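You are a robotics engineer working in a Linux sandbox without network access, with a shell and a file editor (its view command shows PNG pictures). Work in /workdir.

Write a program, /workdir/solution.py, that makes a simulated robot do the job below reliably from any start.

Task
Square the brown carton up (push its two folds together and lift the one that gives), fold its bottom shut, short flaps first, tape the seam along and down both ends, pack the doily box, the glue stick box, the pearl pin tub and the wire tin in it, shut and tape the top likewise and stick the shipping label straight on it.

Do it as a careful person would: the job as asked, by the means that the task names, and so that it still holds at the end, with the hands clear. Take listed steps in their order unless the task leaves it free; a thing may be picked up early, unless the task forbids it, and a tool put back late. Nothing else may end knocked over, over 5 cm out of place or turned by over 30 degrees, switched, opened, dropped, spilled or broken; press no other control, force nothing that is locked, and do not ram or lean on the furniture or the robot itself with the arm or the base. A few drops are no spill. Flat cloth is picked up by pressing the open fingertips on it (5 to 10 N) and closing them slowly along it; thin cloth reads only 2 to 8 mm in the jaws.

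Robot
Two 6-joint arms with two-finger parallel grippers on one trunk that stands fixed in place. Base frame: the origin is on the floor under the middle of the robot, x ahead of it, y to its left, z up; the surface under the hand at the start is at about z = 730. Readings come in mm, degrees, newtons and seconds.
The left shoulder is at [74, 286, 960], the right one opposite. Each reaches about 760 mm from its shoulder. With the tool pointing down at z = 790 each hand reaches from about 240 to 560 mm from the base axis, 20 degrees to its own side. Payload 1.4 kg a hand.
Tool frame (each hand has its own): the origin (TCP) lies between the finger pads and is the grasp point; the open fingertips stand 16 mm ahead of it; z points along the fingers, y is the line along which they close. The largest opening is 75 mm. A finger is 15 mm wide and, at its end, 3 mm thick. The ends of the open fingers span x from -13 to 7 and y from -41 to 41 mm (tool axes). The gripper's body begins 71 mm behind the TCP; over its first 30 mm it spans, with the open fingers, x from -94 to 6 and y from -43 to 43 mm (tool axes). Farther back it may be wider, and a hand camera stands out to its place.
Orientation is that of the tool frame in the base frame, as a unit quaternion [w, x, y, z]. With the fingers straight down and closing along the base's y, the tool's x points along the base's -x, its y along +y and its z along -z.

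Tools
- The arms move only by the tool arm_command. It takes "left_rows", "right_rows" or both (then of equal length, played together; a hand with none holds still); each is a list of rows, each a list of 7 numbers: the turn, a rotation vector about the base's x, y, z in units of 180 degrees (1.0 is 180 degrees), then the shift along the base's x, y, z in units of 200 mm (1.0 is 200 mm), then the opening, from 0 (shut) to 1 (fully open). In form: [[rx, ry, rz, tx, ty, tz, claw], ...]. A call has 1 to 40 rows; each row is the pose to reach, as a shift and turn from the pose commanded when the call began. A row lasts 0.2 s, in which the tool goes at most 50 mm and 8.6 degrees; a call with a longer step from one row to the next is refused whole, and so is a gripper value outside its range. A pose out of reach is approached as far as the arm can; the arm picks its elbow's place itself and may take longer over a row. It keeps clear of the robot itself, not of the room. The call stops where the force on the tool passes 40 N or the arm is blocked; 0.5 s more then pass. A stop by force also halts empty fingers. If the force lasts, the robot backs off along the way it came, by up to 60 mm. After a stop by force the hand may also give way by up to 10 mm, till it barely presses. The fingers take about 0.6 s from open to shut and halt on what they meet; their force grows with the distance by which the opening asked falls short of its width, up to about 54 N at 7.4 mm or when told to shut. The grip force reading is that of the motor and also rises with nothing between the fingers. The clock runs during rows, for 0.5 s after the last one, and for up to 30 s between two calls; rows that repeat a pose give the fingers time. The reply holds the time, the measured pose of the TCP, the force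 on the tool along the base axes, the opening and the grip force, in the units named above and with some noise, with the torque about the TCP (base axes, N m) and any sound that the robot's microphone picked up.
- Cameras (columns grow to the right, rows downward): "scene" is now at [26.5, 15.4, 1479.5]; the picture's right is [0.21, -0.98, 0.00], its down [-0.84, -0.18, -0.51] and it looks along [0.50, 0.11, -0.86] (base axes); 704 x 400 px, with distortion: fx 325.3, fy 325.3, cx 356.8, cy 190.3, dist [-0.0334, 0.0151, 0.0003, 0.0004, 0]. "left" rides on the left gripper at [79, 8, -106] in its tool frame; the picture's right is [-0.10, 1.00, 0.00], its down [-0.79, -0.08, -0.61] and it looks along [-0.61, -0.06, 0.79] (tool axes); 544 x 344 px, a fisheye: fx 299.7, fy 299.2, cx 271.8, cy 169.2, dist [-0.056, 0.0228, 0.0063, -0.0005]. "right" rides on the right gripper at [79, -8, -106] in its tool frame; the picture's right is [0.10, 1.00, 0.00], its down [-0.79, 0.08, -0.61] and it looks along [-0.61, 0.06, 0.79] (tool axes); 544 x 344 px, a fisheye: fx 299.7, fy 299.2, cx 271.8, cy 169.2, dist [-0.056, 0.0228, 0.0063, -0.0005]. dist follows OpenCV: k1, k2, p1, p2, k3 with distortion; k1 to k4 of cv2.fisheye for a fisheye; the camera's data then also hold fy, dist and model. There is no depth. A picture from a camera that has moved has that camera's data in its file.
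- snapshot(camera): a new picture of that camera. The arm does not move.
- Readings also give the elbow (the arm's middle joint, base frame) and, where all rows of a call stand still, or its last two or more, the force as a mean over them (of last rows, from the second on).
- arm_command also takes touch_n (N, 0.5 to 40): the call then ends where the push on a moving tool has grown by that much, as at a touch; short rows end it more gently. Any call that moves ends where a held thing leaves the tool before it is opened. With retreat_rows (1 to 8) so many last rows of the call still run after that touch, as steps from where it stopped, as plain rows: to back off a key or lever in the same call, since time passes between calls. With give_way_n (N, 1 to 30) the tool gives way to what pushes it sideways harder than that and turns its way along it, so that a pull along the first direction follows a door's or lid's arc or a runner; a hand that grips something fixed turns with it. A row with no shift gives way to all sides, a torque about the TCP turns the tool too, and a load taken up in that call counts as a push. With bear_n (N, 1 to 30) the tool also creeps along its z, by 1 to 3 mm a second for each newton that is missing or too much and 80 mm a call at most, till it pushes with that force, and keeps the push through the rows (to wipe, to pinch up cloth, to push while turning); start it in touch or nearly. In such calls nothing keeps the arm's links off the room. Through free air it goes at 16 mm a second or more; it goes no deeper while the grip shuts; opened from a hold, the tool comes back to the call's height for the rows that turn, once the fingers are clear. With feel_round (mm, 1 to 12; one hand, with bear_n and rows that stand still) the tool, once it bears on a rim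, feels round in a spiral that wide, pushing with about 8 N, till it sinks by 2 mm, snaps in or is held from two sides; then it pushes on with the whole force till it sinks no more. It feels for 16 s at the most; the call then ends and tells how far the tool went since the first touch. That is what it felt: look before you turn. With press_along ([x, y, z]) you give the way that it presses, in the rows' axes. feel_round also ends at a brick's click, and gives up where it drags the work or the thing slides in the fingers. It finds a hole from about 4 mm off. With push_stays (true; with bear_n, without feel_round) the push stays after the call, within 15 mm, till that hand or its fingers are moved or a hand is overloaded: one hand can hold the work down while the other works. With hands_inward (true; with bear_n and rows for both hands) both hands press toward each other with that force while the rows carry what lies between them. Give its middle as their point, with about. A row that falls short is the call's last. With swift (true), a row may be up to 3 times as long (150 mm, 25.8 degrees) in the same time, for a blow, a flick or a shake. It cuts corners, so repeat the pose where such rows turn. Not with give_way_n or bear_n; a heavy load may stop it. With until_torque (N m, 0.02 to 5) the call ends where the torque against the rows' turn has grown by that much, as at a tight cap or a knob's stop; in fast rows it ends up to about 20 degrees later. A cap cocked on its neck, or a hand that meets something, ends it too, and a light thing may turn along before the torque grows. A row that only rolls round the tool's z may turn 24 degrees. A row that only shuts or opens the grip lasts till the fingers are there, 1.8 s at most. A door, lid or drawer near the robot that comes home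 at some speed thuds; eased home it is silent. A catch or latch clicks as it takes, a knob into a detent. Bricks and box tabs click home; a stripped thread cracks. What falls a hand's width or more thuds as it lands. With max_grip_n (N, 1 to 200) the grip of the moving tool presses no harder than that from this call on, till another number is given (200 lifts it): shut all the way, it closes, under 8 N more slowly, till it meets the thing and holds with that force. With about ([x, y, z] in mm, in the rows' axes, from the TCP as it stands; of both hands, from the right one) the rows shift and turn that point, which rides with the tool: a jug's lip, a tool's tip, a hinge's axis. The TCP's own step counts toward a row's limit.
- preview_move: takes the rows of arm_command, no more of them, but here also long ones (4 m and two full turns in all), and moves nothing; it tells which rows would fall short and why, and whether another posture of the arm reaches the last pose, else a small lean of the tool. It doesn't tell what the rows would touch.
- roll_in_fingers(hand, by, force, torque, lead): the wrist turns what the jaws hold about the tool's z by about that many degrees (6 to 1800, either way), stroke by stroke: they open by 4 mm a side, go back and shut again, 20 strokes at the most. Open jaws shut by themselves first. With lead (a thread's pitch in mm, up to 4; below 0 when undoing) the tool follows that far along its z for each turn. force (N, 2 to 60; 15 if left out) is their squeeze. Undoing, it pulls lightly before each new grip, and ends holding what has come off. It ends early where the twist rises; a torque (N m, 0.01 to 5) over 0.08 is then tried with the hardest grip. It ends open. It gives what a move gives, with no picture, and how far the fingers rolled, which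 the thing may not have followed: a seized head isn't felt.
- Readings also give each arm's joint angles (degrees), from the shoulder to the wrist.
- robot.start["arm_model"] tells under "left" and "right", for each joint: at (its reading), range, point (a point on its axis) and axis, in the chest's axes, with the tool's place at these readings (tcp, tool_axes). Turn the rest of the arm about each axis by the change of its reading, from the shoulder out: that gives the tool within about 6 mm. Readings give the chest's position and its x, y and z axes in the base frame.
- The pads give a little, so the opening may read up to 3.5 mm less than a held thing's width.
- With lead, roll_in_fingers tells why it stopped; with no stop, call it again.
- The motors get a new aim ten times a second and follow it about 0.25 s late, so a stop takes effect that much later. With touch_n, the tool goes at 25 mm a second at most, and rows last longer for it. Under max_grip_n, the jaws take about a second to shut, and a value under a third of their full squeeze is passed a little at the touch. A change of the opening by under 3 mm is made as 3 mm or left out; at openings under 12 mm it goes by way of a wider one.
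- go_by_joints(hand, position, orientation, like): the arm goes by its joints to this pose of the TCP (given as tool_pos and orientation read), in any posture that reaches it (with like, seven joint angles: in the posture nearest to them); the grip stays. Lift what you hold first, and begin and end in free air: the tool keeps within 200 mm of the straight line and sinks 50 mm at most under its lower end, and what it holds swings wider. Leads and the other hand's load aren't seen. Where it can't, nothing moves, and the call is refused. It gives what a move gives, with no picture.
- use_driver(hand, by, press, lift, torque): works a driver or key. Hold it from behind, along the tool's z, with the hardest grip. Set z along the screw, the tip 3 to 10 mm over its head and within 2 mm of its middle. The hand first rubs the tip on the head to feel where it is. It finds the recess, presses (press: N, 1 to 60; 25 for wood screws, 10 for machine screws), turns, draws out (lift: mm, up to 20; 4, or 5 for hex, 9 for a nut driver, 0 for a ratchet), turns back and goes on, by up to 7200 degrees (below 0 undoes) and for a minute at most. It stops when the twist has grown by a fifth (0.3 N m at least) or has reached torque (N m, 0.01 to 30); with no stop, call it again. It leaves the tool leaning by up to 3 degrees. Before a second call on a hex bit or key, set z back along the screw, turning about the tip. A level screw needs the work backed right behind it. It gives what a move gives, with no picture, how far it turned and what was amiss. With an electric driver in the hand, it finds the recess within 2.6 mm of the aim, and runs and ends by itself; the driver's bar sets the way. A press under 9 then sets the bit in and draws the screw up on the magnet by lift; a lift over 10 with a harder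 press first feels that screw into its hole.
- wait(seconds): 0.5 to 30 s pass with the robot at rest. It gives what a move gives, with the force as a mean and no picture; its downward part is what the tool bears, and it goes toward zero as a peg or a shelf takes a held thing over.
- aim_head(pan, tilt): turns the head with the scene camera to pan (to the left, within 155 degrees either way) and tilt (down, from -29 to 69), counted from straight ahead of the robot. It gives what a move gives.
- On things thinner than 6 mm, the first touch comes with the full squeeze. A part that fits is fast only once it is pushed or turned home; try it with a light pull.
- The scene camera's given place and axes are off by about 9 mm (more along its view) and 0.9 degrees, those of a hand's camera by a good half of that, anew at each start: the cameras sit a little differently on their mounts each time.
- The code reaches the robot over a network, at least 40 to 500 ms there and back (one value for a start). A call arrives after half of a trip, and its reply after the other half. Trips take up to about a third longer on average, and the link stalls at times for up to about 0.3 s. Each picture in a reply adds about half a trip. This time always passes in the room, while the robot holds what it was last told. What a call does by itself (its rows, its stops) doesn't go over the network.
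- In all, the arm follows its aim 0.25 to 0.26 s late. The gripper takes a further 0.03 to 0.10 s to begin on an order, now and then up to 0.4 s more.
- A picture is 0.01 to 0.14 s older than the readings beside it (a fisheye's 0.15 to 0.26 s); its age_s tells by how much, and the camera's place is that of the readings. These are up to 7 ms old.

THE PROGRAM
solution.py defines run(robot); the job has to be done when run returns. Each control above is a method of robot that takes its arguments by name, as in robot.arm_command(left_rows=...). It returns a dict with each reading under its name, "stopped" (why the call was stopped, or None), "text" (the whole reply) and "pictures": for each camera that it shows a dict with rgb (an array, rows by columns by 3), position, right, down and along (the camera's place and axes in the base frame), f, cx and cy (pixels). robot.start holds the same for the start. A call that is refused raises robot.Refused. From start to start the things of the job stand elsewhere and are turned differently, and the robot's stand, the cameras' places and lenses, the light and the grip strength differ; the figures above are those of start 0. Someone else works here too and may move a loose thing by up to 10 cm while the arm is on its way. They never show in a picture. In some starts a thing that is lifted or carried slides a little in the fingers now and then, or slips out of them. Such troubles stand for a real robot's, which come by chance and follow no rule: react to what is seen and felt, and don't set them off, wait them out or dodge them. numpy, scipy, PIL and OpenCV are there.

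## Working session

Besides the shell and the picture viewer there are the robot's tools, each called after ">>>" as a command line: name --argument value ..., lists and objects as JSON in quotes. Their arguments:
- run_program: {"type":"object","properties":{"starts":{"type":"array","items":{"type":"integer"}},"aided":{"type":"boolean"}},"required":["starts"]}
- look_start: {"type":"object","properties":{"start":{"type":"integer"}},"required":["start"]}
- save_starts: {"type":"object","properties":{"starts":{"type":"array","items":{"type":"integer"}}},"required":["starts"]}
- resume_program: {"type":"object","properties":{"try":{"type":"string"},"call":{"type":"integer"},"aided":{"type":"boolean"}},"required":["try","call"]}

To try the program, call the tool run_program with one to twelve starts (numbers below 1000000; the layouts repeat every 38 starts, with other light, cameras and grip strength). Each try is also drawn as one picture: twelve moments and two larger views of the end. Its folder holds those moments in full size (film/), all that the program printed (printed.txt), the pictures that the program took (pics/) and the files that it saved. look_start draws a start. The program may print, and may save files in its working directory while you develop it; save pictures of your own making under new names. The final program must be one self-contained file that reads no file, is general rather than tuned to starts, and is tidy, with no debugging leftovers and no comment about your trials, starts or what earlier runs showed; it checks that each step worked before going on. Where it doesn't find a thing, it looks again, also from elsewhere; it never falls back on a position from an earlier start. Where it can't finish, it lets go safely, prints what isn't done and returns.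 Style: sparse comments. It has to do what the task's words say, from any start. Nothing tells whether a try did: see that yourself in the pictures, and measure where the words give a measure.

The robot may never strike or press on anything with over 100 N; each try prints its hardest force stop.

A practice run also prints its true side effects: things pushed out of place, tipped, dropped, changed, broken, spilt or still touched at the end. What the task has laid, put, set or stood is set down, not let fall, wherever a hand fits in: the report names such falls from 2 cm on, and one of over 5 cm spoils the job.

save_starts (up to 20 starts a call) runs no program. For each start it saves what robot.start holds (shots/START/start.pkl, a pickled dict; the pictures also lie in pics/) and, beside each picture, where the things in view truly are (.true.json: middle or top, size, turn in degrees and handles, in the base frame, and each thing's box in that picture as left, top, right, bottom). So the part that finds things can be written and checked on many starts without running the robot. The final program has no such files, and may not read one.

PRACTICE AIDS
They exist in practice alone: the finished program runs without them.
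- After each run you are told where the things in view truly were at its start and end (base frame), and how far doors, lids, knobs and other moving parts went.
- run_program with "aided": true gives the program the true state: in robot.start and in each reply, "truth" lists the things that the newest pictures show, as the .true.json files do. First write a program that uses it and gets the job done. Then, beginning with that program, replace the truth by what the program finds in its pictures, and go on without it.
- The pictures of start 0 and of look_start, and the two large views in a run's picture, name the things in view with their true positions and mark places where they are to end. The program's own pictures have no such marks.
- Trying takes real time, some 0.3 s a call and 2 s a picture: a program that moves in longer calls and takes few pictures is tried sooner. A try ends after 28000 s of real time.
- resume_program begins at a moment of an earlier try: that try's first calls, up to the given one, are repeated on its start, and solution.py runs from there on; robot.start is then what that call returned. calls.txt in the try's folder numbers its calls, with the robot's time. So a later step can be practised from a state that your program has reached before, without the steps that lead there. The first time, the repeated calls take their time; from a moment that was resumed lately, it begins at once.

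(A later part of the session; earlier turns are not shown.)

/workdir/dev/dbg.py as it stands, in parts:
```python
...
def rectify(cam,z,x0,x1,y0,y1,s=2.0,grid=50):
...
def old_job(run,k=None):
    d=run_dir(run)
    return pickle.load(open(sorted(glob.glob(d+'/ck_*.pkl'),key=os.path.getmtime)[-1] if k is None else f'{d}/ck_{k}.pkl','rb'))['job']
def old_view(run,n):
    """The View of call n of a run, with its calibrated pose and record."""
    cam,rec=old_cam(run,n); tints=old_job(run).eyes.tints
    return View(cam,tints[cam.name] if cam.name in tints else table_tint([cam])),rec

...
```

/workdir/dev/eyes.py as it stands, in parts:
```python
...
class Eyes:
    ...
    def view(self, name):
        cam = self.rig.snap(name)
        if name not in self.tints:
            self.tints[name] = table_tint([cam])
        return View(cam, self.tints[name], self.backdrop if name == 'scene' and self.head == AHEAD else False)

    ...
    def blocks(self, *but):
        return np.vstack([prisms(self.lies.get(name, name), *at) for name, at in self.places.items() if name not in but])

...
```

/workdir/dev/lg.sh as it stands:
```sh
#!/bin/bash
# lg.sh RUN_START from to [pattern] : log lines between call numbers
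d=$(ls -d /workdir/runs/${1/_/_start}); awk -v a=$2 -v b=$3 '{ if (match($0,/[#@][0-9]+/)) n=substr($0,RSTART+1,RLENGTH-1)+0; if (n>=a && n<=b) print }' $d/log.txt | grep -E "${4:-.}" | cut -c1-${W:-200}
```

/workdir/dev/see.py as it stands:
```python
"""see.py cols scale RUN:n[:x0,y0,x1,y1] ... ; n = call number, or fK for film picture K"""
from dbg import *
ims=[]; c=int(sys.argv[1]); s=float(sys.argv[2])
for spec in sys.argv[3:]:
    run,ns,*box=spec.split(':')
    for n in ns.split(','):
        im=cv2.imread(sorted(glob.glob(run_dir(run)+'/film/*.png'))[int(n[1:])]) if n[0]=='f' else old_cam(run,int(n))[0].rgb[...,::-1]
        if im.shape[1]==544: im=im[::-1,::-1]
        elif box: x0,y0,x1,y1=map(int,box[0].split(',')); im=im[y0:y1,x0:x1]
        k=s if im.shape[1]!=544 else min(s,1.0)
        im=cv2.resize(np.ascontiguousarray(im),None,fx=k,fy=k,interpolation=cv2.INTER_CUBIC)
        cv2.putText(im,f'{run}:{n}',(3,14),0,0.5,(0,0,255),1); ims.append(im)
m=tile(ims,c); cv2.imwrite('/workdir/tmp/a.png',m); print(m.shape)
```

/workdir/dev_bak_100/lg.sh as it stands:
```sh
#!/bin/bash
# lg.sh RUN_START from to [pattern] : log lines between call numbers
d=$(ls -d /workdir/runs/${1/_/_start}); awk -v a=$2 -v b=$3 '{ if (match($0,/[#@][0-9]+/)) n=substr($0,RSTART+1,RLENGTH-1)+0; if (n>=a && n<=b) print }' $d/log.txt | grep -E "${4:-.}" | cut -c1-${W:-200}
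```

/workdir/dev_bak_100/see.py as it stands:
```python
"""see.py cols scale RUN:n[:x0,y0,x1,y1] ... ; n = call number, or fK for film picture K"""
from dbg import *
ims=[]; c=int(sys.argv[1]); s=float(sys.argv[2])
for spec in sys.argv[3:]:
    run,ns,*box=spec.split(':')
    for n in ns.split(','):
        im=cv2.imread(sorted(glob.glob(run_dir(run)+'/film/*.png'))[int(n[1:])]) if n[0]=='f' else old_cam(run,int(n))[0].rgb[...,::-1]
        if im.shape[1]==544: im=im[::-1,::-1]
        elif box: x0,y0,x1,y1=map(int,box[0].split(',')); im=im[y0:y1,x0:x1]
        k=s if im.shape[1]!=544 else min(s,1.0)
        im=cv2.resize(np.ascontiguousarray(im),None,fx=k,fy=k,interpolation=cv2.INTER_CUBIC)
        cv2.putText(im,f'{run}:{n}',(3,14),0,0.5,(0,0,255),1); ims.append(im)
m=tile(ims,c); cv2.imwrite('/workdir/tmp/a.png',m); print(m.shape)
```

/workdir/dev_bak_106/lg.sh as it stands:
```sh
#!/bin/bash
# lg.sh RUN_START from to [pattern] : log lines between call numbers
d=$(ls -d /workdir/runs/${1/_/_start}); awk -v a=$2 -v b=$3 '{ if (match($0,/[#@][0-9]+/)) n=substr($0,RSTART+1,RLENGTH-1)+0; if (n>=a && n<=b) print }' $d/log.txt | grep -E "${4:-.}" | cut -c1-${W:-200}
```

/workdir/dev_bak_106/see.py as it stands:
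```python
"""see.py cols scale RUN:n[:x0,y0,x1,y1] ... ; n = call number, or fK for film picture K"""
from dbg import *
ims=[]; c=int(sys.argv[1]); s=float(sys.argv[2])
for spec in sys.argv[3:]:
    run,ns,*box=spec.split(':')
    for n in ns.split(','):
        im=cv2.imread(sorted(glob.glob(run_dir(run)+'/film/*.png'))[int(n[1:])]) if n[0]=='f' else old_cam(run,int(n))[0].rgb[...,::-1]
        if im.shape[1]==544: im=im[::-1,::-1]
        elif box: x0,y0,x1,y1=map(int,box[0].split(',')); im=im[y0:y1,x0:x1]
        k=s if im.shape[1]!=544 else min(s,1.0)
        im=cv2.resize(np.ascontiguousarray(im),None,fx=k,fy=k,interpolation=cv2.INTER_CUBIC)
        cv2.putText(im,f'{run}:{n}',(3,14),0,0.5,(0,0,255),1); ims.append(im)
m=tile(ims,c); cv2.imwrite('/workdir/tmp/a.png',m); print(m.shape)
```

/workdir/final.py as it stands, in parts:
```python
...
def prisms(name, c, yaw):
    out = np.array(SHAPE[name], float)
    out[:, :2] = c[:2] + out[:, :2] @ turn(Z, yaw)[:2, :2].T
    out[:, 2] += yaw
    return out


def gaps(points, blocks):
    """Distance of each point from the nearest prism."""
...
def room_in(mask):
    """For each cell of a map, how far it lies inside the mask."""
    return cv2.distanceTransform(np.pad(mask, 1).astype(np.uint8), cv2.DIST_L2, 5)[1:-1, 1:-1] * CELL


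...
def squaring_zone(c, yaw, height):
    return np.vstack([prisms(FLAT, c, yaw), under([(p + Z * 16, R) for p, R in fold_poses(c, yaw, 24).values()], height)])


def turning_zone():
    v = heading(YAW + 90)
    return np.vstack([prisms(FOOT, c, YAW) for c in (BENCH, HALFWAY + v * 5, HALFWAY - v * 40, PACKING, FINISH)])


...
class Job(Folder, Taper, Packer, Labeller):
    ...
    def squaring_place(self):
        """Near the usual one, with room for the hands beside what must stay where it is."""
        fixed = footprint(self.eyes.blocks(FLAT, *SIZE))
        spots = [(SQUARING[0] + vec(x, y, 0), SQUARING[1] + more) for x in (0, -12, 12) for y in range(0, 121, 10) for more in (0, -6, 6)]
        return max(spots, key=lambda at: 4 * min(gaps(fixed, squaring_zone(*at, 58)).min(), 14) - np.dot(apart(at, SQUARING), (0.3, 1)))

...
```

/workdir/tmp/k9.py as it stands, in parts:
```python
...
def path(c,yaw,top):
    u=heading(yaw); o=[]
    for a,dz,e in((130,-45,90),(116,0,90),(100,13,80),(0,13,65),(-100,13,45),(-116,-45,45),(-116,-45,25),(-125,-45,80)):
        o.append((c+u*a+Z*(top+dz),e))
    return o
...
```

>>> run_program --starts '[27,32,33,34,35,36,37]' --aided true

```text
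start 27: the program ran to its end; ended at 1045 s after 555 calls; force stops 0; side effects: none; picture: runs/117_start27/film.png
truly, at the start (base frame, mm): brown carton middle [370.0, -140.0, 732.0], turned -46.0 degrees; doily box middle [255.0, 150.0, 746.0], turned 28.0 degrees; brown carton inside top [342.0, -167.0, 803.0], turned -46.0 degrees; glue stick box middle [290.0, 306.0, 741.0], turned -171.0 degrees; pearl pin tub middle [640.0, -212.0, 747.0], turned -69.0 degrees; wire tin middle [660.0, -338.0, 743.0], turned -41.0 degrees; shipping label middle [576.0, 304.0, 805.0], turned -101.0 degrees; brown carton left top flap middle [404.0, -64.0, 738.0], turned to 0.0 degrees (shut 90.0, open 0.0); brown carton left wall middle [349.0, -118.0, 738.0], turned to 2.0 degrees (shut 90.0, open 0.0); brown carton left bottom flap middle [293.0, -172.0, 738.0], turned to 0.0 degrees (shut 90.0, open 0.0); brown carton front bottom flap middle [312.0, -196.0, 732.0], turned to 0.0 degrees (shut 90.0, open 0.0); brown carton front top flap middle [428.0, -83.0, 732.0], turned to 0.0 degrees (shut 90.0, open 0.0); brown carton back bottom flap middle [409.0, -297.0, 741.0], turned to 0.0 degrees (shut 90.0, open 0.0); brown carton back wall middle [467.0, -240.0, 741.0], turned to 178.0 degrees (shut 90.0, open 0.0); brown carton back top flap middle [526.0, -183.0, 741.0], turned to 0.0 degrees (shut 90.0, open 0.0); teal tape gun middle [471.0, -450.0, 759.0], turned 21.0 degrees
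truly, at the end (base frame, mm): brown carton middle [475.0, -11.0, 777.0], turned -49.0 degrees; shipping label middle [405.0, -68.0, 826.0], turned -136.0 degrees; doily ruffle middle [249.0, 539.0, 769.0], turned 31.0 degrees; doily ruffle middle [167.0, 523.0, 769.0], turned -16.0 degrees; ribbon bow middle [355.0, 559.0, 762.0], turned 101.0 degrees; doily ruffle middle [233.0, 623.0, 769.0], turned -110.0 degrees; pick board middle [241.0, 581.0, 743.0], turned -79.0 degrees; doily ruffle middle [316.0, 639.0, 769.0], turned -63.0 degrees; doily ruffle middle [151.0, 607.0, 769.0], turned -157.0 degrees; teal tape gun middle [469.0, -451.0, 759.0], turned 21.0 degrees; brown carton back wall middle [371.0, -110.0, 777.0], turned to 92.7 degrees (shut 90.0, open 0.0); label feeder middle [602.0, 299.0, 767.0], turned -101.0 degrees; brown carton back top flap middle [398.0, -86.0, 823.0], turned to 90.1 degrees (shut 90.0, open 0.0); brown carton right top flap middle [466.0, -111.0, 819.0], turned to 90.3 degrees (shut 90.0, open 0.0); brown carton right wall middle [490.0, -137.0, 777.0], turned to 87.3 degrees (shut 90.0, open 0.0)
truly, parts that move: brown carton left top flap turns from 90 (shut) to 0 (open) degrees: 0 at the start, -5.5 to 96.1 on the way, 89.8 at the end; brown carton left wall turns from 90 (shut) to 0 (open) degrees: 2 at the start, 2 to 135 on the way, 87.3 at the end; brown carton left bottom flap turns from 90 (shut) to 0 (open) degrees: 0 at the start, -5.3 to 97.4 on the way, 89.7 at the end; brown carton front bottom flap turns from 90 (shut) to 0 (open) degrees: 0 at the start, -0.6 to 90.4 on the way, 90 at the end; brown carton front top flap turns from 90 (shut) to 0 (open) degrees: 0 at the start, -1.4 to 90.3 on the way,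 90.2 at the end; brown carton back bottom flap turns from 90 (shut) to 0 (open) degrees: 0 at the start, -1.4 to 90.3 on the way, 90 at the end; brown carton back wall turns from 90 (shut) to 0 (open) degrees: 178 at the start, 45 to 178 on the way, 92.7 at the end; brown carton back top flap turns from 90 (shut) to 0 (open) degrees: 0 at the start, -1.3 to 90.4 on the way, 90.1 at the end
@271 taped [1.0, 1.0, 1.0] 0.3s
@503 taped [1.0, 1.0, 1.0] 0.3s
  ~ label 2.4195094108581543 1.0242382271468145
== done call 555 t1045 c[475, -11, 777] y-49 t90 bbf=90 btf=90 fbf=90 ftf=90 lbf=90 ltf=90 lw=87 rbf=90 rtf=90 | doily -21,-5,23 y5 t0 | glue -16,52,18 y5 t0 | pearl 4,3,56 y33 t0 | wire -54,-3,52 y-62 t0 | shipping -6,-19,96 y-87 t0

start 32: the program ran to its end; ended at 1022 s after 557 calls; force stops 0; side effects: none; picture: runs/117_start32/film.png
truly, at the start (base frame, mm): brown carton middle [306.0, 61.0, 732.0], turned -82.0 degrees; doily box middle [437.0, 261.0, 746.0], turned 166.0 degrees; brown carton inside top [267.0, 56.0, 803.0], turned -82.0 degrees; glue stick box middle [296.0, 402.0, 741.0], turned -3.0 degrees; pearl pin tub middle [534.0, -91.0, 747.0], turned -68.0 degrees; wire tin middle [616.0, -209.0, 743.0], turned -31.0 degrees; shipping label middle [527.0, 411.0, 805.0], turned -93.0 degrees; brown carton left top flap middle [379.0, 102.0, 738.0], turned to 0.0 degrees (shut 90.0, open 0.0); brown carton left wall middle [302.0, 91.0, 738.0], turned to 2.0 degrees (shut 90.0, open 0.0); brown carton front top flap middle [387.0, 73.0, 732.0], turned to 0.0 degrees (shut 90.0, open 0.0); brown carton left bottom flap middle [225.0, 80.0, 738.0], turned to 0.0 degrees (shut 90.0, open 0.0); teal tape gun middle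 [440.0, -343.0, 759.0], turned 15.0 degrees; brown carton front bottom flap middle [226.0, 50.0, 732.0], turned to 0.0 degrees (shut 90.0, open 0.0); label feeder middle [553.0, 410.0, 767.0], turned -93.0 degrees; brown carton back top flap middle [407.0, -66.0, 741.0], turned to 0.0 degrees (shut 90.0, open 0.0); brown carton back wall middle [326.0, -77.0, 741.0], turned to 178.0 degrees (shut 90.0, open 0.0)
truly, at the end (base frame, mm): brown carton middle [474.0, -14.0, 777.0], turned -55.0 degrees; brown carton inside top [416.0, -56.0, 738.0], turned -55.0 degrees; shipping label middle [401.0, -64.0, 826.0], turned -142.0 degrees; teal tape gun middle [439.0, -342.0, 759.0], turned 16.0 degrees; doily ruffle middle [214.0, 645.0, 769.0], turned 31.0 degrees; ribbon bow middle [320.0, 665.0, 762.0], turned 101.0 degrees; doily ruffle middle [132.0, 629.0, 769.0], turned -16.0 degrees; label feeder middle [553.0, 410.0, 767.0], turned -93.0 degrees; pick board middle [206.0, 687.0, 743.0], turned -79.0 degrees; doily ruffle middle [198.0, 729.0, 769.0], turned -110.0 degrees; brown carton back wall middle [361.0, -102.0, 777.0], turned to 92.7 degrees (shut 90.0, open 0.0); brown carton back top flap middle [390.0, -82.0, 823.0], turned to 90.2 degrees (shut 90.0, open 0.0); brown carton right top flap middle [455.0, -113.0, 819.0], turned to 89.9 degrees (shut 90.0, open 0.0); brown carton right wall middle [477.0, -141.0, 777.0], turned to 87.3 degrees (shut 90.0, open 0.0); brown carton left wall middle [359.0, 25.0, 777.0], turned to 87.3 degrees (shut 90.0, open 0.0)
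truly, parts that move: brown carton left top flap turns from 90 (shut) to 0 (open) degrees: 0 at the start, -5.2 to 97.7 on the way, 89.9 at the end; brown carton left wall turns from 90 (shut) to 0 (open) degrees: 2 at the start, 2 to 135 on the way, 87.3 at the end; brown carton front top flap turns from 90 (shut) to 0 (open) degrees: 0 at the start, -1.3 to 90.4 on the way, 90.2 at the end; brown carton left bottom flap turns from 90 (shut) to 0 (open) degrees: 0 at the start, -5 to 99 on the way, 89.7 at the end; brown carton front bottom flap turns from 90 (shut) to 0 (open) degrees: 0 at the start, -0.1 to 90.4 on the way, 90 at the end; brown carton back top flap turns from 90 (shut) to 0 (open) degrees: 0 at the start, -1.7 to 90.3 on the way, 90.2 at the end; brown carton back wall turns from 90 (shut) to 0 (open) degrees: 178 at the start, 45 to 178 on the way, 92.7 at the end; brown carton right bottom flap turns from 90 (shut) to 0 (open) degrees: -0 at the start, -0 to 157.6 on the way, 89.7 at the end
!! #72 Upset the doily box has moved confirm:123<take:55
@289 taped [1.0, 1.0, 1.0] 0.3s
@503 taped [1.0, 1.0, 1.0] 0.3s
  ~ label 1.5074357986450195 1.008483379501385
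== done call 557 t1022 c[474, -14, 777] y-55 t90 bbf=90 btf=90 fbf=90 ftf=90 lbf=90 ltf=90 lw=87 rbf=90 rtf=90 | doily -13,-3,23 y10 t0 | glue -13,55,18 y9 t0 | pearl 7,5,56 y22 t0 | wire -49,-5,52 y89 t0 | shipping -4,-17,96 y-87 t0

start 33: the program ran to its end; ended at 986 s after 530 calls; force stops 0; side effects: none; picture: runs/117_start33/film.png
truly, at the start (base frame, mm): brown carton middle [312.0, -11.0, 732.0], turned -103.0 degrees; doily box middle [418.0, 181.0, 746.0], turned -30.0 degrees; brown carton inside top [274.0, -2.0, 803.0], turned -103.0 degrees; glue stick box middle [312.0, 272.0, 741.0], turned 128.0 degrees; pearl pin tub middle [550.0, -273.0, 747.0], turned 76.0 degrees; wire tin middle [639.0, -374.0, 743.0], turned 36.0 degrees; shipping label middle [563.0, 295.0, 805.0], turned -100.0 degrees; brown carton left bottom flap middle [244.0, 36.0, 738.0], turned to 0.0 degrees (shut 90.0, open 0.0); brown carton left wall middle [319.0, 19.0, 738.0], turned to 2.0 degrees (shut 90.0, open 0.0); brown carton front bottom flap middle [233.0, 7.0, 732.0], turned to 0.0 degrees (shut 90.0, open 0.0); teal tape gun middle [436.0, -485.0, 759.0], turned 21.0 degrees; brown carton left top flap middle [394.0, 1.0, 738.0], turned to 0.0 degrees (shut 90.0, open 0.0); brown carton front top flap middle [392.0, -29.0, 732.0], turned to 0.0 degrees (shut 90.0, open 0.0); brown carton right top flap middle [350.0, -194.0, 734.0], turned to -0.0 degrees (shut 90.0, open 0.0); brown carton right wall middle [274.0, -177.0, 734.0], turned to 2.0 degrees (shut 90.0, open 0.0); label feeder middle [588.0, 290.0, 767.0], turned -100.0 degrees
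truly, at the end (base frame, mm): brown carton middle [479.0, -15.0, 777.0], turned -51.0 degrees; shipping label middle [407.0, -75.0, 825.0], turned -141.0 degrees; doily ruffle middle [214.0, 504.0, 769.0], turned 31.0 degrees; ribbon bow middle [320.0, 524.0, 762.0], turned 101.0 degrees; doily ruffle middle [132.0, 488.0, 769.0], turned -16.0 degrees; doily ruffle middle [280.0, 604.0, 769.0], turned -63.0 degrees; doily ruffle middle [198.0, 588.0, 769.0], turned -110.0 degrees; pick board middle [206.0, 546.0, 743.0], turned -79.0 degrees; teal tape gun middle [435.0, -486.0, 759.0], turned 20.0 degrees; label feeder middle [588.0, 290.0, 767.0], turned -100.0 degrees; brown carton back wall middle [371.0, -110.0, 777.0], turned to 92.6 degrees (shut 90.0, open 0.0); brown carton back top flap middle [399.0, -88.0, 823.0], turned to 90.1 degrees (shut 90.0, open 0.0); brown carton right top flap middle [465.0, -115.0, 819.0], turned to 89.9 degrees (shut 90.0, open 0.0); brown carton right wall middle [489.0, -142.0, 777.0], turned to 87.4 degrees (shut 90.0, open 0.0)
truly, parts that move: brown carton left bottom flap turns from 90 (shut) to 0 (open) degrees: 0 at the start, -5.3 to 99.2 on the way, 89.7 at the end; brown carton left wall turns from 90 (shut) to 0 (open) degrees: 2 at the start, 2 to 135 on the way, 87.4 at the end; brown carton front bottom flap turns from 90 (shut) to 0 (open) degrees: 0 at the start, 0 to 90.4 on the way, 90 at the end; brown carton left top flap turns from 90 (shut) to 0 (open) degrees: 0 at the start, -5.5 to 97.1 on the way, 89.9 at the end; brown carton front top flap turns from 90 (shut) to 0 (open) degrees: 0 at the start, -1.4 to 90.4 on the way, 90.2 at the end; brown carton right top flap turns from 90 (shut) to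 0 (open) degrees: -0 at the start, -1.5 to 157.9 on the way, 89.9 at the end; brown carton right wall turns from 90 (shut) to 0 (open) degrees: 2 at the start, 2 to 91.3 on the way, 87.4 at the end; brown carton back wall turns from 90 (shut) to 0 (open) degrees: 178 at the start, 45 to 178 on the way, 92.6 at the end
@255 taped [1.0, 1.0, 1.0] 0.3s
  #293 stow:180<pack:235 {'max_grip_n': 200} L [375.3  -0.8 766.9] F[-0.8  0.6  1.2] o48.2   {'the left forearm leant on something, up to 5 N': ''}
@478 taped [1.0, 1.0, 1.0] 0.3s
  ~ label 0.0 0.9968259464450601
== done call 530 t985 c[479, -15, 777] y-51 t90 bbf=90 btf=90 fbf=90 ftf=90 lbf=90 ltf=90 lw=87 rbf=90 rtf=90 | doily -19,-10,23 y6 t0 | glue -16,48,18 y6 t0 | pearl 3,-2,56 y-25 t0 | wire -53,-7,52 y4 t0 | shipping -2,-22,95 y-90 t0

start 34: the program ran to its end; ended at 1035 s after 569 calls; force stops 0; side effects: none; picture: runs/117_start34/film.png
truly, at the start (base frame, mm): brown carton middle [304.0, -42.0, 732.0], turned -91.0 degrees; doily box middle [317.0, 188.0, 746.0], turned 38.0 degrees; brown carton inside top [264.0, -41.0, 803.0], turned -91.0 degrees; glue stick box middle [257.0, 385.0, 741.0], turned 52.0 degrees; pearl pin tub middle [527.0, -98.0, 747.0], turned -37.0 degrees; wire tin middle [637.0, -257.0, 743.0], turned 45.0 degrees; shipping label middle [512.0, 351.0, 805.0], turned -84.0 degrees; teal tape gun middle [411.0, -377.0, 759.0], turned 25.0 degrees; label feeder middle [538.0, 354.0, 767.0], turned -84.0 degrees; brown carton left top flap middle [382.0, -13.0, 738.0], turned to 0.0 degrees (shut 90.0, open 0.0); brown carton left wall middle [305.0, -12.0, 738.0], turned to 2.0 degrees (shut 90.0, open 0.0); brown carton left bottom flap middle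 [227.0, -10.0, 738.0], turned to 0.0 degrees (shut 90.0, open 0.0); brown carton front top flap middle [385.0, -43.0, 732.0], turned to 0.0 degrees (shut 90.0, open 0.0); brown carton right top flap middle [379.0, -213.0, 734.0], turned to -0.0 degrees (shut 90.0, open 0.0); brown carton right wall middle [301.0, -212.0, 734.0], turned to 2.0 degrees (shut 90.0, open 0.0); brown carton front bottom flap middle [223.0, -40.0, 732.0], turned to 0.0 degrees (shut 90.0, open 0.0)
truly, at the end (base frame, mm): brown carton middle [476.0, -14.0, 777.0], turned -50.0 degrees; shipping label middle [401.0, -71.0, 825.0], turned -138.0 degrees; teal tape gun middle [425.0, -380.0, 759.0], turned 27.0 degrees; doily ruffle middle [179.0, 610.0, 769.0], turned 31.0 degrees; ribbon bow middle [284.0, 630.0, 762.0], turned 101.0 degrees; label feeder middle [538.0, 354.0, 767.0], turned -84.0 degrees; pick board middle [171.0, 652.0, 743.0], turned -79.0 degrees; doily ruffle middle [245.0, 710.0, 769.0], turned -63.0 degrees; doily ruffle middle [162.0, 694.0, 769.0], turned -110.0 degrees; brown carton back wall middle [371.0, -111.0, 777.0], turned to 92.7 degrees (shut 90.0, open 0.0); brown carton back top flap middle [398.0, -88.0, 823.0], turned to 90.1 degrees (shut 90.0, open 0.0); brown carton right top flap middle [465.0, -114.0, 819.0], turned to 90.1 degrees (shut 90.0, open 0.0); brown carton right wall middle [489.0, -140.0, 777.0], turned to 87.3 degrees (shut 90.0, open 0.0)
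truly, parts that move: brown carton left top flap turns from 90 (shut) to 0 (open) degrees: 0 at the start, -5.8 to 98.2 on the way, 89.8 at the end; brown carton left wall turns from 90 (shut) to 0 (open) degrees: 2 at the start, 2 to 135 on the way, 87.3 at the end; brown carton left bottom flap turns from 90 (shut) to 0 (open) degrees: 0 at the start, -5.4 to 97.5 on the way, 89.7 at the end; brown carton front top flap turns from 90 (shut) to 0 (open) degrees: 0 at the start, -1.4 to 90.4 on the way, 90.2 at the end; brown carton right top flap turns from 90 (shut) to 0 (open) degrees: -0 at the start, -0.3 to 161.5 on the way, 90.1 at the end; brown carton right wall turns from 90 (shut) to 0 (open) degrees: 2 at the start, 2 to 90.9 on the way, 87.3 at the end; brown carton front bottom flap turns from 90 (shut) to 0 (open) degrees: 0 at the start, -0.6 to 90.4 on the way, 90 at the end; brown carton right bottom flap turns from 90 (shut) to 0 (open) degrees: -0 at the start, -0 to 160.2 on the way, 89.7 at the end
  #204 set_down:120<relocate:139  R [ 583.2 -260.1  847.5] F[-0.2 -1.1 -0.6] o38.1  stopped in row 6 (right hand): the held thing left the tool; the commanded pose is now the measured one 
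!! #204 Upset stopped in row 6 (right hand): the held thing left the tool; the commanded pose is now the measured one set_down:120<relocate:139
@307 taped [1.0, 1.0, 1.0] 0.3s
  #344 stow:176<pack:235 {'touch_n': 8} L [379.1  15.8 768.3] F[ 0.1 -2.6  6.6] o39.1   {'the left forearm leant on something, up to 6 N': ''}
  #345 stow:180<pack:235 {'max_grip_n': 200} L [379.5  14.8 769.2] F[ 1.4 -0.9  0.2] o48.0   {'the left forearm leant on something, up to 5 N': ''}
@517 taped [1.0, 1.0, 1.0] 0.3s
  ~ label 1.7098139524459839 1.027123730378578
== done call 569 t1035 c[476, -14, 777] y-50 t90 bbf=90 btf=90 fbf=90 ftf=90 lbf=90 ltf=90 lw=87 rbf=90 rtf=90 | doily -24,-10,23 y3 t0 | glue -20,48,18 y5 t0 | pearl 2,-6,56 y-73 t0 | wire -57,-10,52 y-3 t0 | shipping -8,-22,95 y-88 t0

start 35: the program ran to its end; ended at 1036 s after 550 calls; force stops 0; side effects: none; picture: runs/117_start35/film.png
truly, at the start (base frame, mm): brown carton middle [431.0, -73.0, 732.0], turned -81.0 degrees; doily box middle [439.0, 168.0, 746.0], turned -38.0 degrees; brown carton inside top [392.0, -79.0, 803.0], turned -81.0 degrees; glue stick box middle [353.0, 294.0, 741.0], turned 138.0 degrees; pearl pin tub middle [680.0, -191.0, 747.0], turned -45.0 degrees; wire tin middle [763.0, -317.0, 743.0], turned 114.0 degrees; shipping label middle [593.0, 283.0, 805.0], turned -83.0 degrees; doily ruffle middle [320.0, 539.0, 769.0], turned 31.0 degrees; doily ruffle middle [238.0, 523.0, 769.0], turned -16.0 degrees; ribbon bow middle [426.0, 559.0, 762.0], turned 101.0 degrees; doily ruffle middle [304.0, 623.0, 769.0], turned -110.0 degrees; doily ruffle middle [386.0, 639.0, 769.0], turned -63.0 degrees; pick board middle [312.0, 581.0, 743.0], turned -79.0 degrees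; doily ruffle middle [221.0, 607.0, 769.0], turned -157.0 degrees; brown carton back bottom flap middle [372.0, -224.0, 741.0], turned to 0.0 degrees (shut 90.0, open 0.0); teal tape gun middle [538.0, -452.0, 759.0], turned 23.0 degrees
truly, at the end (base frame, mm): brown carton middle [476.0, -9.0, 777.0], turned -49.0 degrees; shipping label middle [409.0, -71.0, 825.0], turned -137.0 degrees; doily ruffle middle [238.0, 523.0, 769.0], turned -16.0 degrees; doily ruffle middle [320.0, 539.0, 769.0], turned 31.0 degrees; doily ruffle middle [221.0, 607.0, 769.0], turned -157.0 degrees; ribbon bow middle [426.0, 559.0, 762.0], turned 101.0 degrees; doily ruffle middle [304.0, 623.0, 769.0], turned -110.0 degrees; pick board middle [312.0, 581.0, 743.0], turned -79.0 degrees; doily ruffle middle [386.0, 639.0, 769.0], turned -63.0 degrees; teal tape gun middle [535.0, -452.0, 759.0], turned 24.0 degrees; brown carton back wall middle [372.0, -108.0, 777.0], turned to 92.7 degrees (shut 90.0, open 0.0); brown carton back top flap middle [399.0, -85.0, 823.0], turned to 90.1 degrees (shut 90.0, open 0.0); brown carton right top flap middle [467.0, -109.0, 819.0], turned to 90.6 degrees (shut 90.0, open 0.0); label feeder middle [618.0, 287.0, 767.0], turned -83.0 degrees; brown carton right wall middle [492.0, -135.0, 777.0], turned to 87.3 degrees (shut 90.0, open 0.0)
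truly, parts that move: brown carton back bottom flap turns from 90 (shut) to 0 (open) degrees: 0 at the start, -1.2 to 90.4 on the way, 90 at the end; brown carton left wall turns from 90 (shut) to 0 (open) degrees: 2 at the start, 2 to 135 on the way, 87.3 at the end; brown carton left bottom flap turns from 90 (shut) to 0 (open) degrees: 0 at the start, -5.2 to 96.8 on the way, 89.7 at the end; brown carton left top flap turns from 90 (shut) to 0 (open) degrees: 0 at the start, -5.4 to 95.3 on the way, 89.8 at the end; brown carton front bottom flap turns from 90 (shut) to 0 (open) degrees: 0 at the start, 0 to 90.5 on the way, 90 at the end; brown carton front top flap turns from 90 (shut) to 0 (open) degrees: 0 at the start, -1.3 to 90.3 on the way, 90.2 at the end; brown carton back wall turns from 90 (shut) to 0 (open) degrees: 178 at the start, 45 to 178 on the way, 92.7 at the end; brown carton back top flap turns from 90 (shut) to 0 (open) degrees: 0 at the start, -0.7 to 90.4 on the way, 90.1 at the end
@277 taped [1.0, 1.0, 1.0] 0.3s
@500 taped [1.0, 1.0, 1.0] 0.3s
  ~ label 0.8951737284660339 1.0344529085872576
== done call 550 t1035 c[476, -9, 777] y-49 t90 bbf=90 btf=90 fbf=90 ftf=90 lbf=90 ltf=90 lw=87 rbf=90 rtf=91 | doily -20,-9,23 y4 t0 | glue -10,49,18 y2 t0 | pearl 0,-3,56 y-51 t0 | wire -59,-9,52 y-31 t0 | shipping -1,-20,95 y-88 t0

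start 36: the program ran to its end; ended at 601 s after 428 calls; force stops 0; side effects: none; picture: runs/117_start36/film.png
truly, at the start (base frame, mm): brown carton middle [304.0, 9.0, 732.0], turned -79.0 degrees; doily box middle [443.0, 191.0, 746.0], turned 102.0 degrees; brown carton inside top [265.0, 1.0, 803.0], turned -79.0 degrees; glue stick box middle [357.0, 405.0, 741.0], turned -164.0 degrees; pearl pin tub middle [540.0, -205.0, 747.0], turned -62.0 degrees; wire tin middle [612.0, -267.0, 743.0], turned -94.0 degrees; shipping label middle [479.0, 343.0, 805.0], turned -90.0 degrees; teal tape gun middle [436.0, -415.0, 759.0], turned 21.0 degrees; brown carton left top flap middle [374.0, 53.0, 738.0], turned to 0.0 degrees (shut 90.0, open 0.0); brown carton left wall middle [298.0, 39.0, 738.0], turned to 2.0 degrees (shut 90.0, open 0.0); label feeder middle [505.0, 343.0, 767.0], turned -90.0 degrees; brown carton front top flap middle [383.0, 25.0, 732.0], turned to 0.0 degrees (shut 90.0, open 0.0); brown carton left bottom flap middle [222.0, 24.0, 738.0], turned to 0.0 degrees (shut 90.0, open 0.0); brown carton front bottom flap middle [224.0, -7.0, 732.0], turned to 0.0 degrees (shut 90.0, open 0.0); brown carton right bottom flap middle [260.0, -173.0, 734.0], turned to -0.0 degrees (shut 90.0, open 0.0); brown carton right wall middle [336.0, -158.0, 734.0], turned to 2.0 degrees (shut 90.0, open 0.0)
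truly, at the end (base frame, mm): brown carton middle [304.0, 9.0, 732.0], turned -79.0 degrees; doily box middle [491.0, 210.0, 746.0], turned 101.0 degrees; brown carton inside top [265.0, 1.0, 803.0], turned -79.0 degrees; glue stick box middle [357.0, 405.0, 741.0], turned -164.0 degrees; pearl pin tub middle [333.0, -309.0, 747.0], turned 15.0 degrees; wire tin middle [612.0, -267.0, 743.0], turned -94.0 degrees; shipping label middle [479.0, 343.0, 805.0], turned -90.0 degrees; doily ruffle middle [214.0, 574.0, 769.0], turned 31.0 degrees; ribbon bow middle [320.0, 595.0, 762.0], turned 101.0 degrees; doily ruffle middle [132.0, 558.0, 769.0], turned -16.0 degrees; teal tape gun middle [436.0, -415.0, 759.0], turned 21.0 degrees; label feeder middle [505.0, 343.0, 767.0], turned -90.0 degrees; pick board middle [206.0, 617.0, 743.0], turned -79.0 degrees; doily ruffle middle [198.0, 659.0, 769.0], turned -110.0 degrees; doily ruffle middle [280.0, 675.0, 769.0], turned -63.0 degrees; brown carton right bottom flap middle [260.0, -173.0, 734.0], turned to -0.0 degrees (shut 90.0, open 0.0)
truly, parts that move: brown carton left top flap turns from 90 (shut) to 0 (open) degrees: 0 at the start, 0 to 0 on the way, 0 at the end; brown carton left wall turns from 90 (shut) to 0 (open) degrees: 2 at the start, 2 to 2 on the way, 2 at the end; brown carton front top flap turns from 90 (shut) to 0 (open) degrees: 0 at the start, 0 to 0 on the way, 0 at the end; brown carton left bottom flap turns from 90 (shut) to 0 (open) degrees: 0 at the start, 0 to 0 on the way, 0 at the end; brown carton front bottom flap turns from 90 (shut) to 0 (open) degrees: 0 at the start, 0 to 0 on the way, 0 at the end; brown carton right bottom flap turns from 90 (shut) to 0 (open) degrees: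 -0 at the start, -0 to -0 on the way, -0 at the end; brown carton right wall turns from 90 (shut) to 0 (open) degrees: 2 at the start, 2 to 2 on the way, 2 at the end; brown carton back top flap turns from 90 (shut) to 0 (open) degrees: 0 at the start, 0 to 0 on the way, 0 at the end
!! #127 Upset the doily box can't be moved out of the way make_way:99<square:127
!! #175 Upset the doily box can't be moved out of the way make_way:99<square:127
!! #227 Upset the doily box can't be moved out of the way make_way:99<square:127
!! #277 Upset the doily box can't be moved out of the way make_way:99<square:127
!! #327 Upset the doily box can't be moved out of the way make_way:99<square:127
!! #375 Upset the doily box can't be moved out of the way make_way:99<square:127
!! #425 Upset the doily box can't be moved out of the way make_way:99<square:127
!! #428 Stuck the doily box can't be moved out of the way attempt:19
STUCK in 1 squaring the carton up c[304, 9, 732] y-79 t0 lw=2

start 37: the program ran to its end; ended at 1026 s after 573 calls; force stops 0; side effects: none; picture: runs/117_start37/film.png
truly, at the start (base frame, mm): brown carton middle [374.0, -62.0, 732.0], turned -79.0 degrees; doily box middle [461.0, 132.0, 746.0], turned -40.0 degrees; brown carton inside top [335.0, -69.0, 803.0], turned -79.0 degrees; glue stick box middle [486.0, 372.0, 741.0], turned 38.0 degrees; pearl pin tub middle [612.0, -283.0, 747.0], turned -78.0 degrees; wire tin middle [753.0, -391.0, 743.0], turned -34.0 degrees; shipping label middle [549.0, 273.0, 805.0], turned -90.0 degrees; doily ruffle middle [285.0, 504.0, 769.0], turned 31.0 degrees; doily ruffle middle [202.0, 488.0, 769.0], turned -16.0 degrees; doily ruffle middle [268.0, 588.0, 769.0], turned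 -110.0 degrees; ribbon bow middle [390.0, 524.0, 762.0], turned 101.0 degrees; doily ruffle middle [186.0, 572.0, 769.0], turned -157.0 degrees; pick board middle [277.0, 546.0, 743.0], turned -79.0 degrees; doily ruffle middle [351.0, 604.0, 769.0], turned -63.0 degrees; brown carton right bottom flap middle [331.0, -243.0, 734.0], turned to -0.0 degrees (shut 90.0, open 0.0); teal tape gun middle [507.0, -485.0, 759.0], turned 21.0 degrees
truly, at the end (base frame, mm): brown carton middle [484.0, -8.0, 777.0], turned -49.0 degrees; shipping label middle [413.0, -69.0, 825.0], turned -136.0 degrees; doily ruffle middle [285.0, 504.0, 769.0], turned 31.0 degrees; doily ruffle middle [202.0, 488.0, 769.0], turned -16.0 degrees; ribbon bow middle [390.0, 524.0, 762.0], turned 101.0 degrees; doily ruffle middle [268.0, 588.0, 769.0], turned -110.0 degrees; doily ruffle middle [186.0, 572.0, 769.0], turned -157.0 degrees; pick board middle [277.0, 546.0, 743.0], turned -79.0 degrees; doily ruffle middle [351.0, 604.0, 769.0], turned -63.0 degrees; teal tape gun middle [503.0, -485.0, 759.0], turned 21.0 degrees; label feeder middle [575.0, 273.0, 767.0], turned -90.0 degrees; brown carton back wall middle [379.0, -106.0, 777.0], turned to 92.7 degrees (shut 90.0, open 0.0); brown carton back top flap middle [406.0, -83.0, 823.0], turned to 90.1 degrees (shut 90.0, open 0.0); brown carton right top flap middle [473.0, -108.0, 819.0], turned to 89.9 degrees (shut 90.0, open 0.0); brown carton right wall middle [498.0, -134.0, 777.0], turned to 87.3 degrees (shut 90.0, open 0.0)
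truly, parts that move: brown carton right bottom flap turns from 90 (shut) to 0 (open) degrees: -0 at the start, -0 to 162.5 on the way, 89.7 at the end; brown carton back bottom flap turns from 90 (shut) to 0 (open) degrees: 0 at the start, -1.3 to 90.3 on the way, 90 at the end; brown carton left wall turns from 90 (shut) to 0 (open) degrees: 2 at the start, 2 to 135 on the way, 87.3 at the end; brown carton left top flap turns from 90 (shut) to 0 (open) degrees: 0 at the start, -5.2 to 95.4 on the way, 89.9 at the end; brown carton left bottom flap turns from 90 (shut) to 0 (open) degrees: 0 at the start, -5.1 to 97.2 on the way, 89.7 at the end; brown carton front top flap turns from 90 (shut) to 0 (open) degrees: 0 at the start, -2.9 to 90.3 on the way, 90.2 at the end; brown carton front bottom flap turns from 90 (shut) to 0 (open) degrees: 0 at the start, -0.2 to 90.4 on the way, 90 at the end; brown carton back wall turns from 90 (shut) to 0 (open) degrees: 178 at the start, 45 to 178 on the way, 92.7 at the end
@267 taped [1.0, 1.0, 1.0] 0.3s
!! #356 Upset the pearl pin tub has moved confirm:123<take:55
@519 taped [1.0, 1.0, 1.0] 0.3s
  ~ label 2.7927021980285645 1.0187557710064634
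== done call 573 t1026 c[484, -8, 777] y-49 t90 bbf=90 btf=90 fbf=90 ftf=90 lbf=90 ltf=90 lw=87 rbf=90 rtf=90 | doily -21,-7,23 y5 t0 | glue -17,49,18 y5 t0 | pearl 3,-0,56 y46 t0 | wire -55,-8,52 y70 t0 | shipping -4,-22,95 y-87 t0
```

```bash
cd /workdir/dev; W=200 ./lg.sh 117_36 66 180 '@|!!' | grep -v "locate \(glue\|pearl\|wire\)" | cut -c1-220 | head -40; grep -c "locate pearl pin tub worth 0.[0-6]" ../runs/11[1-7]_start*/log.txt | grep -v ":0"; python3 see.py 2 1 117_36:66,127
```

```text
@66 locate flat carton worth 0.95 [299.7  16.4 -76.9] err [-4.3  7.4] 2.1 0.1s
@66 locate tape gun worth 0.87 [ 441.2 -405.7   22.2] err [5.2 9.3] 1.2 0.2s
@66 locate upturned tape gun worth 0.11 [ 485.4 -168.     8.2] err [ 49.4 247. ] -12.8 0.1s
@66 locate shipping label worth 0.97 [470.6 352.  -87.8] err [-8.4  9. ] 2.2 0.2s
@66 locate doily box worth 0.93 [438.1 199.1 -78.8] err [-4.9  8.1] -0.8 0.0s
@67 carton [301.4  16.4] -78.2 skew 2.0 [] agree 0.87 err [-2.6  7.4] 0.8 0.0 | c[304, 9, 732] y-79 t0 lw=2 0.1s
@67 squaring_place (array([392.,  30., 730.]), -88.0) 0.1s
@68 locate doily box worth 0.91 [438.2 198.8 -79. ] err [-4.8  7.8] -1.0 0.0s
@69 locate doily box worth 0.89 [438.3 198.9 101. ] err [-4.7  7.9] -1.0 0.0s
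@72 confirm doily box  err [-4.6 11.3] 0.1
@76 spot None 0.1s
@86 confirm pearl pin tub  err [ 2.9 10.8] 0.0
@90 spot (array([ 332., -304.,  730.]), -0.8422146676205206, 25) 0.1s
@97 locate doily box worth 0.97 [438.3 199.8 -78.8] err [-4.7  8.8] -0.8 0.0s
@100 confirm doily box  err [-4.1 12.1] 0.5
@104 spot None 0.1s
@110 drag_plan ('left', array([[-1. ,  0.2,  0. ],
@113 confirm doily box  err [-4.6 10.7] 1.0
!! #127 Upset the doily box can't be moved out of the way make_way:99<square:127
@131 carton [301.7  16.4] -78.0 skew 2.0 [] agree 0.87 err [-2.3  7.4] 1.0 0.0 | c[304, 9, 732] y-79 t0 lw=2 0.0s
@131 squaring_place (array([392.,  30., 730.]), -88.0) 0.1s
@132 locate doily box worth 0.97 [495.  199.8 -79.4] err [-4.   9.8] -0.4 0.0s
@133 locate doily box worth 0.98 [494.8 199.4 -78.6] err [-4.2  9.4] 0.4 0.0s
@136 confirm doily box  err [-2.7 11.7] 0.4
@140 spot None 0.1s
@147 locate doily box worth 0.98 [494.7 199.5 -78.6] err [-5.3  9.5] 1.4 0.0s
@150 confirm doily box  err [-3.3 10.8] 1.5
@154 spot None 0.1s
@160 drag_plan ('left', array([[-1. ,  0.2,  0. ],
@163 confirm doily box  err [-3.  10.8] 0.6
!! #175 Upset the doily box can't be moved out of the way make_way:99<square:127
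@179 carton [301.7  16.4] -78.0 skew 2.0 [] agree 0.87 err [-2.3  7.4] 1.0 0.0 | c[304, 9, 732] y-79 t0 lw=2 0.0s
@179 squaring_place (array([392.,  30., 730.]), -88.0) 0.1s
@180 locate doily box worth 0.97 [435.5 219.6 -76.9] err [-4.5  8.6] 2.1 0.1s
../runs/111_start19/log.txt:8
../runs/111_start20/log.txt:9
../runs/116_start31/log.txt:8
../runs/117_start32/log.txt:4
../runs/117_start34/log.txt:6Traceback (most recent call last):
  File "/workdir/dev/see.py", line 7, in <module>
    im=cv2.imread(sorted(glob.glob(run_dir(run)+'/film/*.png'))[int(n[1:])]) if n[0]=='f' else old_cam(run,int(n))[0].rgb[...,::-1]
                                                                                               ~~~~~~~^^^^^^^^^^^^
  File "/workdir/dev/dbg.py", line 196, in old_cam
    d=run_dir(run); V=pickle.load(open(d+'/views.pkl','rb')); rec=V[n]
                                                                  ~^^^
KeyError: 127
```

View /workdir/tmp/a.png

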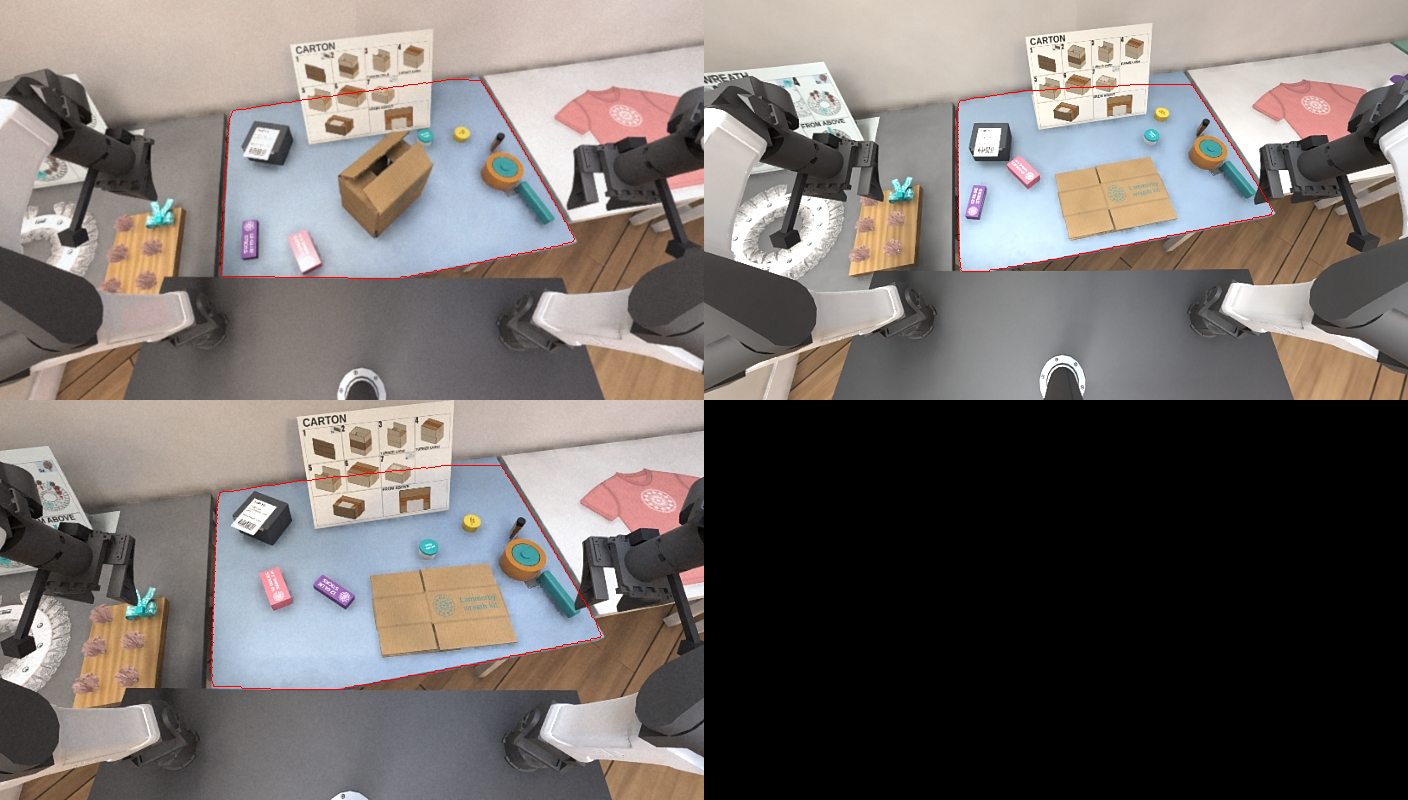

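```bash
cd /workdir/dev; cat >> dbg.py <<'E'

def draw_plan(view,blocks=(),masks=(),x0=150,x1=850,y0=-650,y1=550,s=0.8):
    im=rectify(view.cam,TABLE,x0,x1,y0,y1,s,100)
    P=lambda p: np.column_stack([(y1-p[:,1])*s,(x1-p[:,0])*s]).astype(np.int32)
    for mask,col in masks:
        for c in cv2.findContours(mask.astype(np.uint8),cv2.RETR_LIST,cv2.CHAIN_APPROX_NONE)[0]: cv2.polylines(im,[P(GRID[c[:,0,1],c[:,0,0]])],True,col,1)
    for B,col in blocks:
        for c in cv2.findContours((gaps(GRID,B)<0).astype(np.uint8),cv2.RETR_LIST,cv2.CHAIN_APPROX_NONE)[0]: cv2.polylines(im,[P(GRID[c[:,0,1],c[:,0,0]])],True,col,1)
    return im
E
cat > /tmp/t.py <<'E'
import sys; sys.path.insert(0,'/workdir/dev')
from dbg import *
v,rec=old_view('117_36',68); job=old_job('117_36',1); e=job.eyes
c,yaw=e.places[FLAT]; goal=job.squaring_place()
way=[prisms(FLAT, c + (goal[0] - c) * t, yaw + (goal[1] - yaw) * t) for t in (0.25, 0.5, 0.75)]
zone=np.vstack([*way, squaring_zone(*goal, 35), turning_zone()])
name=DOILIES
own = gaps(GRID, prisms(name, *e.places[name])) < 32
room = room_in((e.bare | own & e.extent) & (gaps(GRID, np.vstack([zone, e.blocks(name)])) > 10))
cv2.imwrite('/workdir/tmp/a.png',draw_plan(v,[(zone,(0,0,255)),(e.blocks(),(0,0,0))],[(room>0,(0,160,0)),(room>37,(0,255,255))]))
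print(e.places)
E
python3 /tmp/t.py
```

```text
{'flat carton': (array([299.7,  16.4, 730. ]), -76.9375), 'tape gun': (array([ 441.2, -405.7,  730. ]), 22.1875), 'shipping label': (array([470.6, 352. , 730. ]), -87.75), 'poster': (array([630.7, -10.8, 730. ]), 12), 'doily box': (array([438.1, 199.1, 730. ]), -78.8125), 'glue stick box': (array([348.4, 413.1, 730. ]), 17.75), 'pearl pin tub': (array([ 541.2, -194.6,  730. ]), 0.0), 'wire tin': (array([ 616. , -256.9,  730. ]), 0.0)}
```

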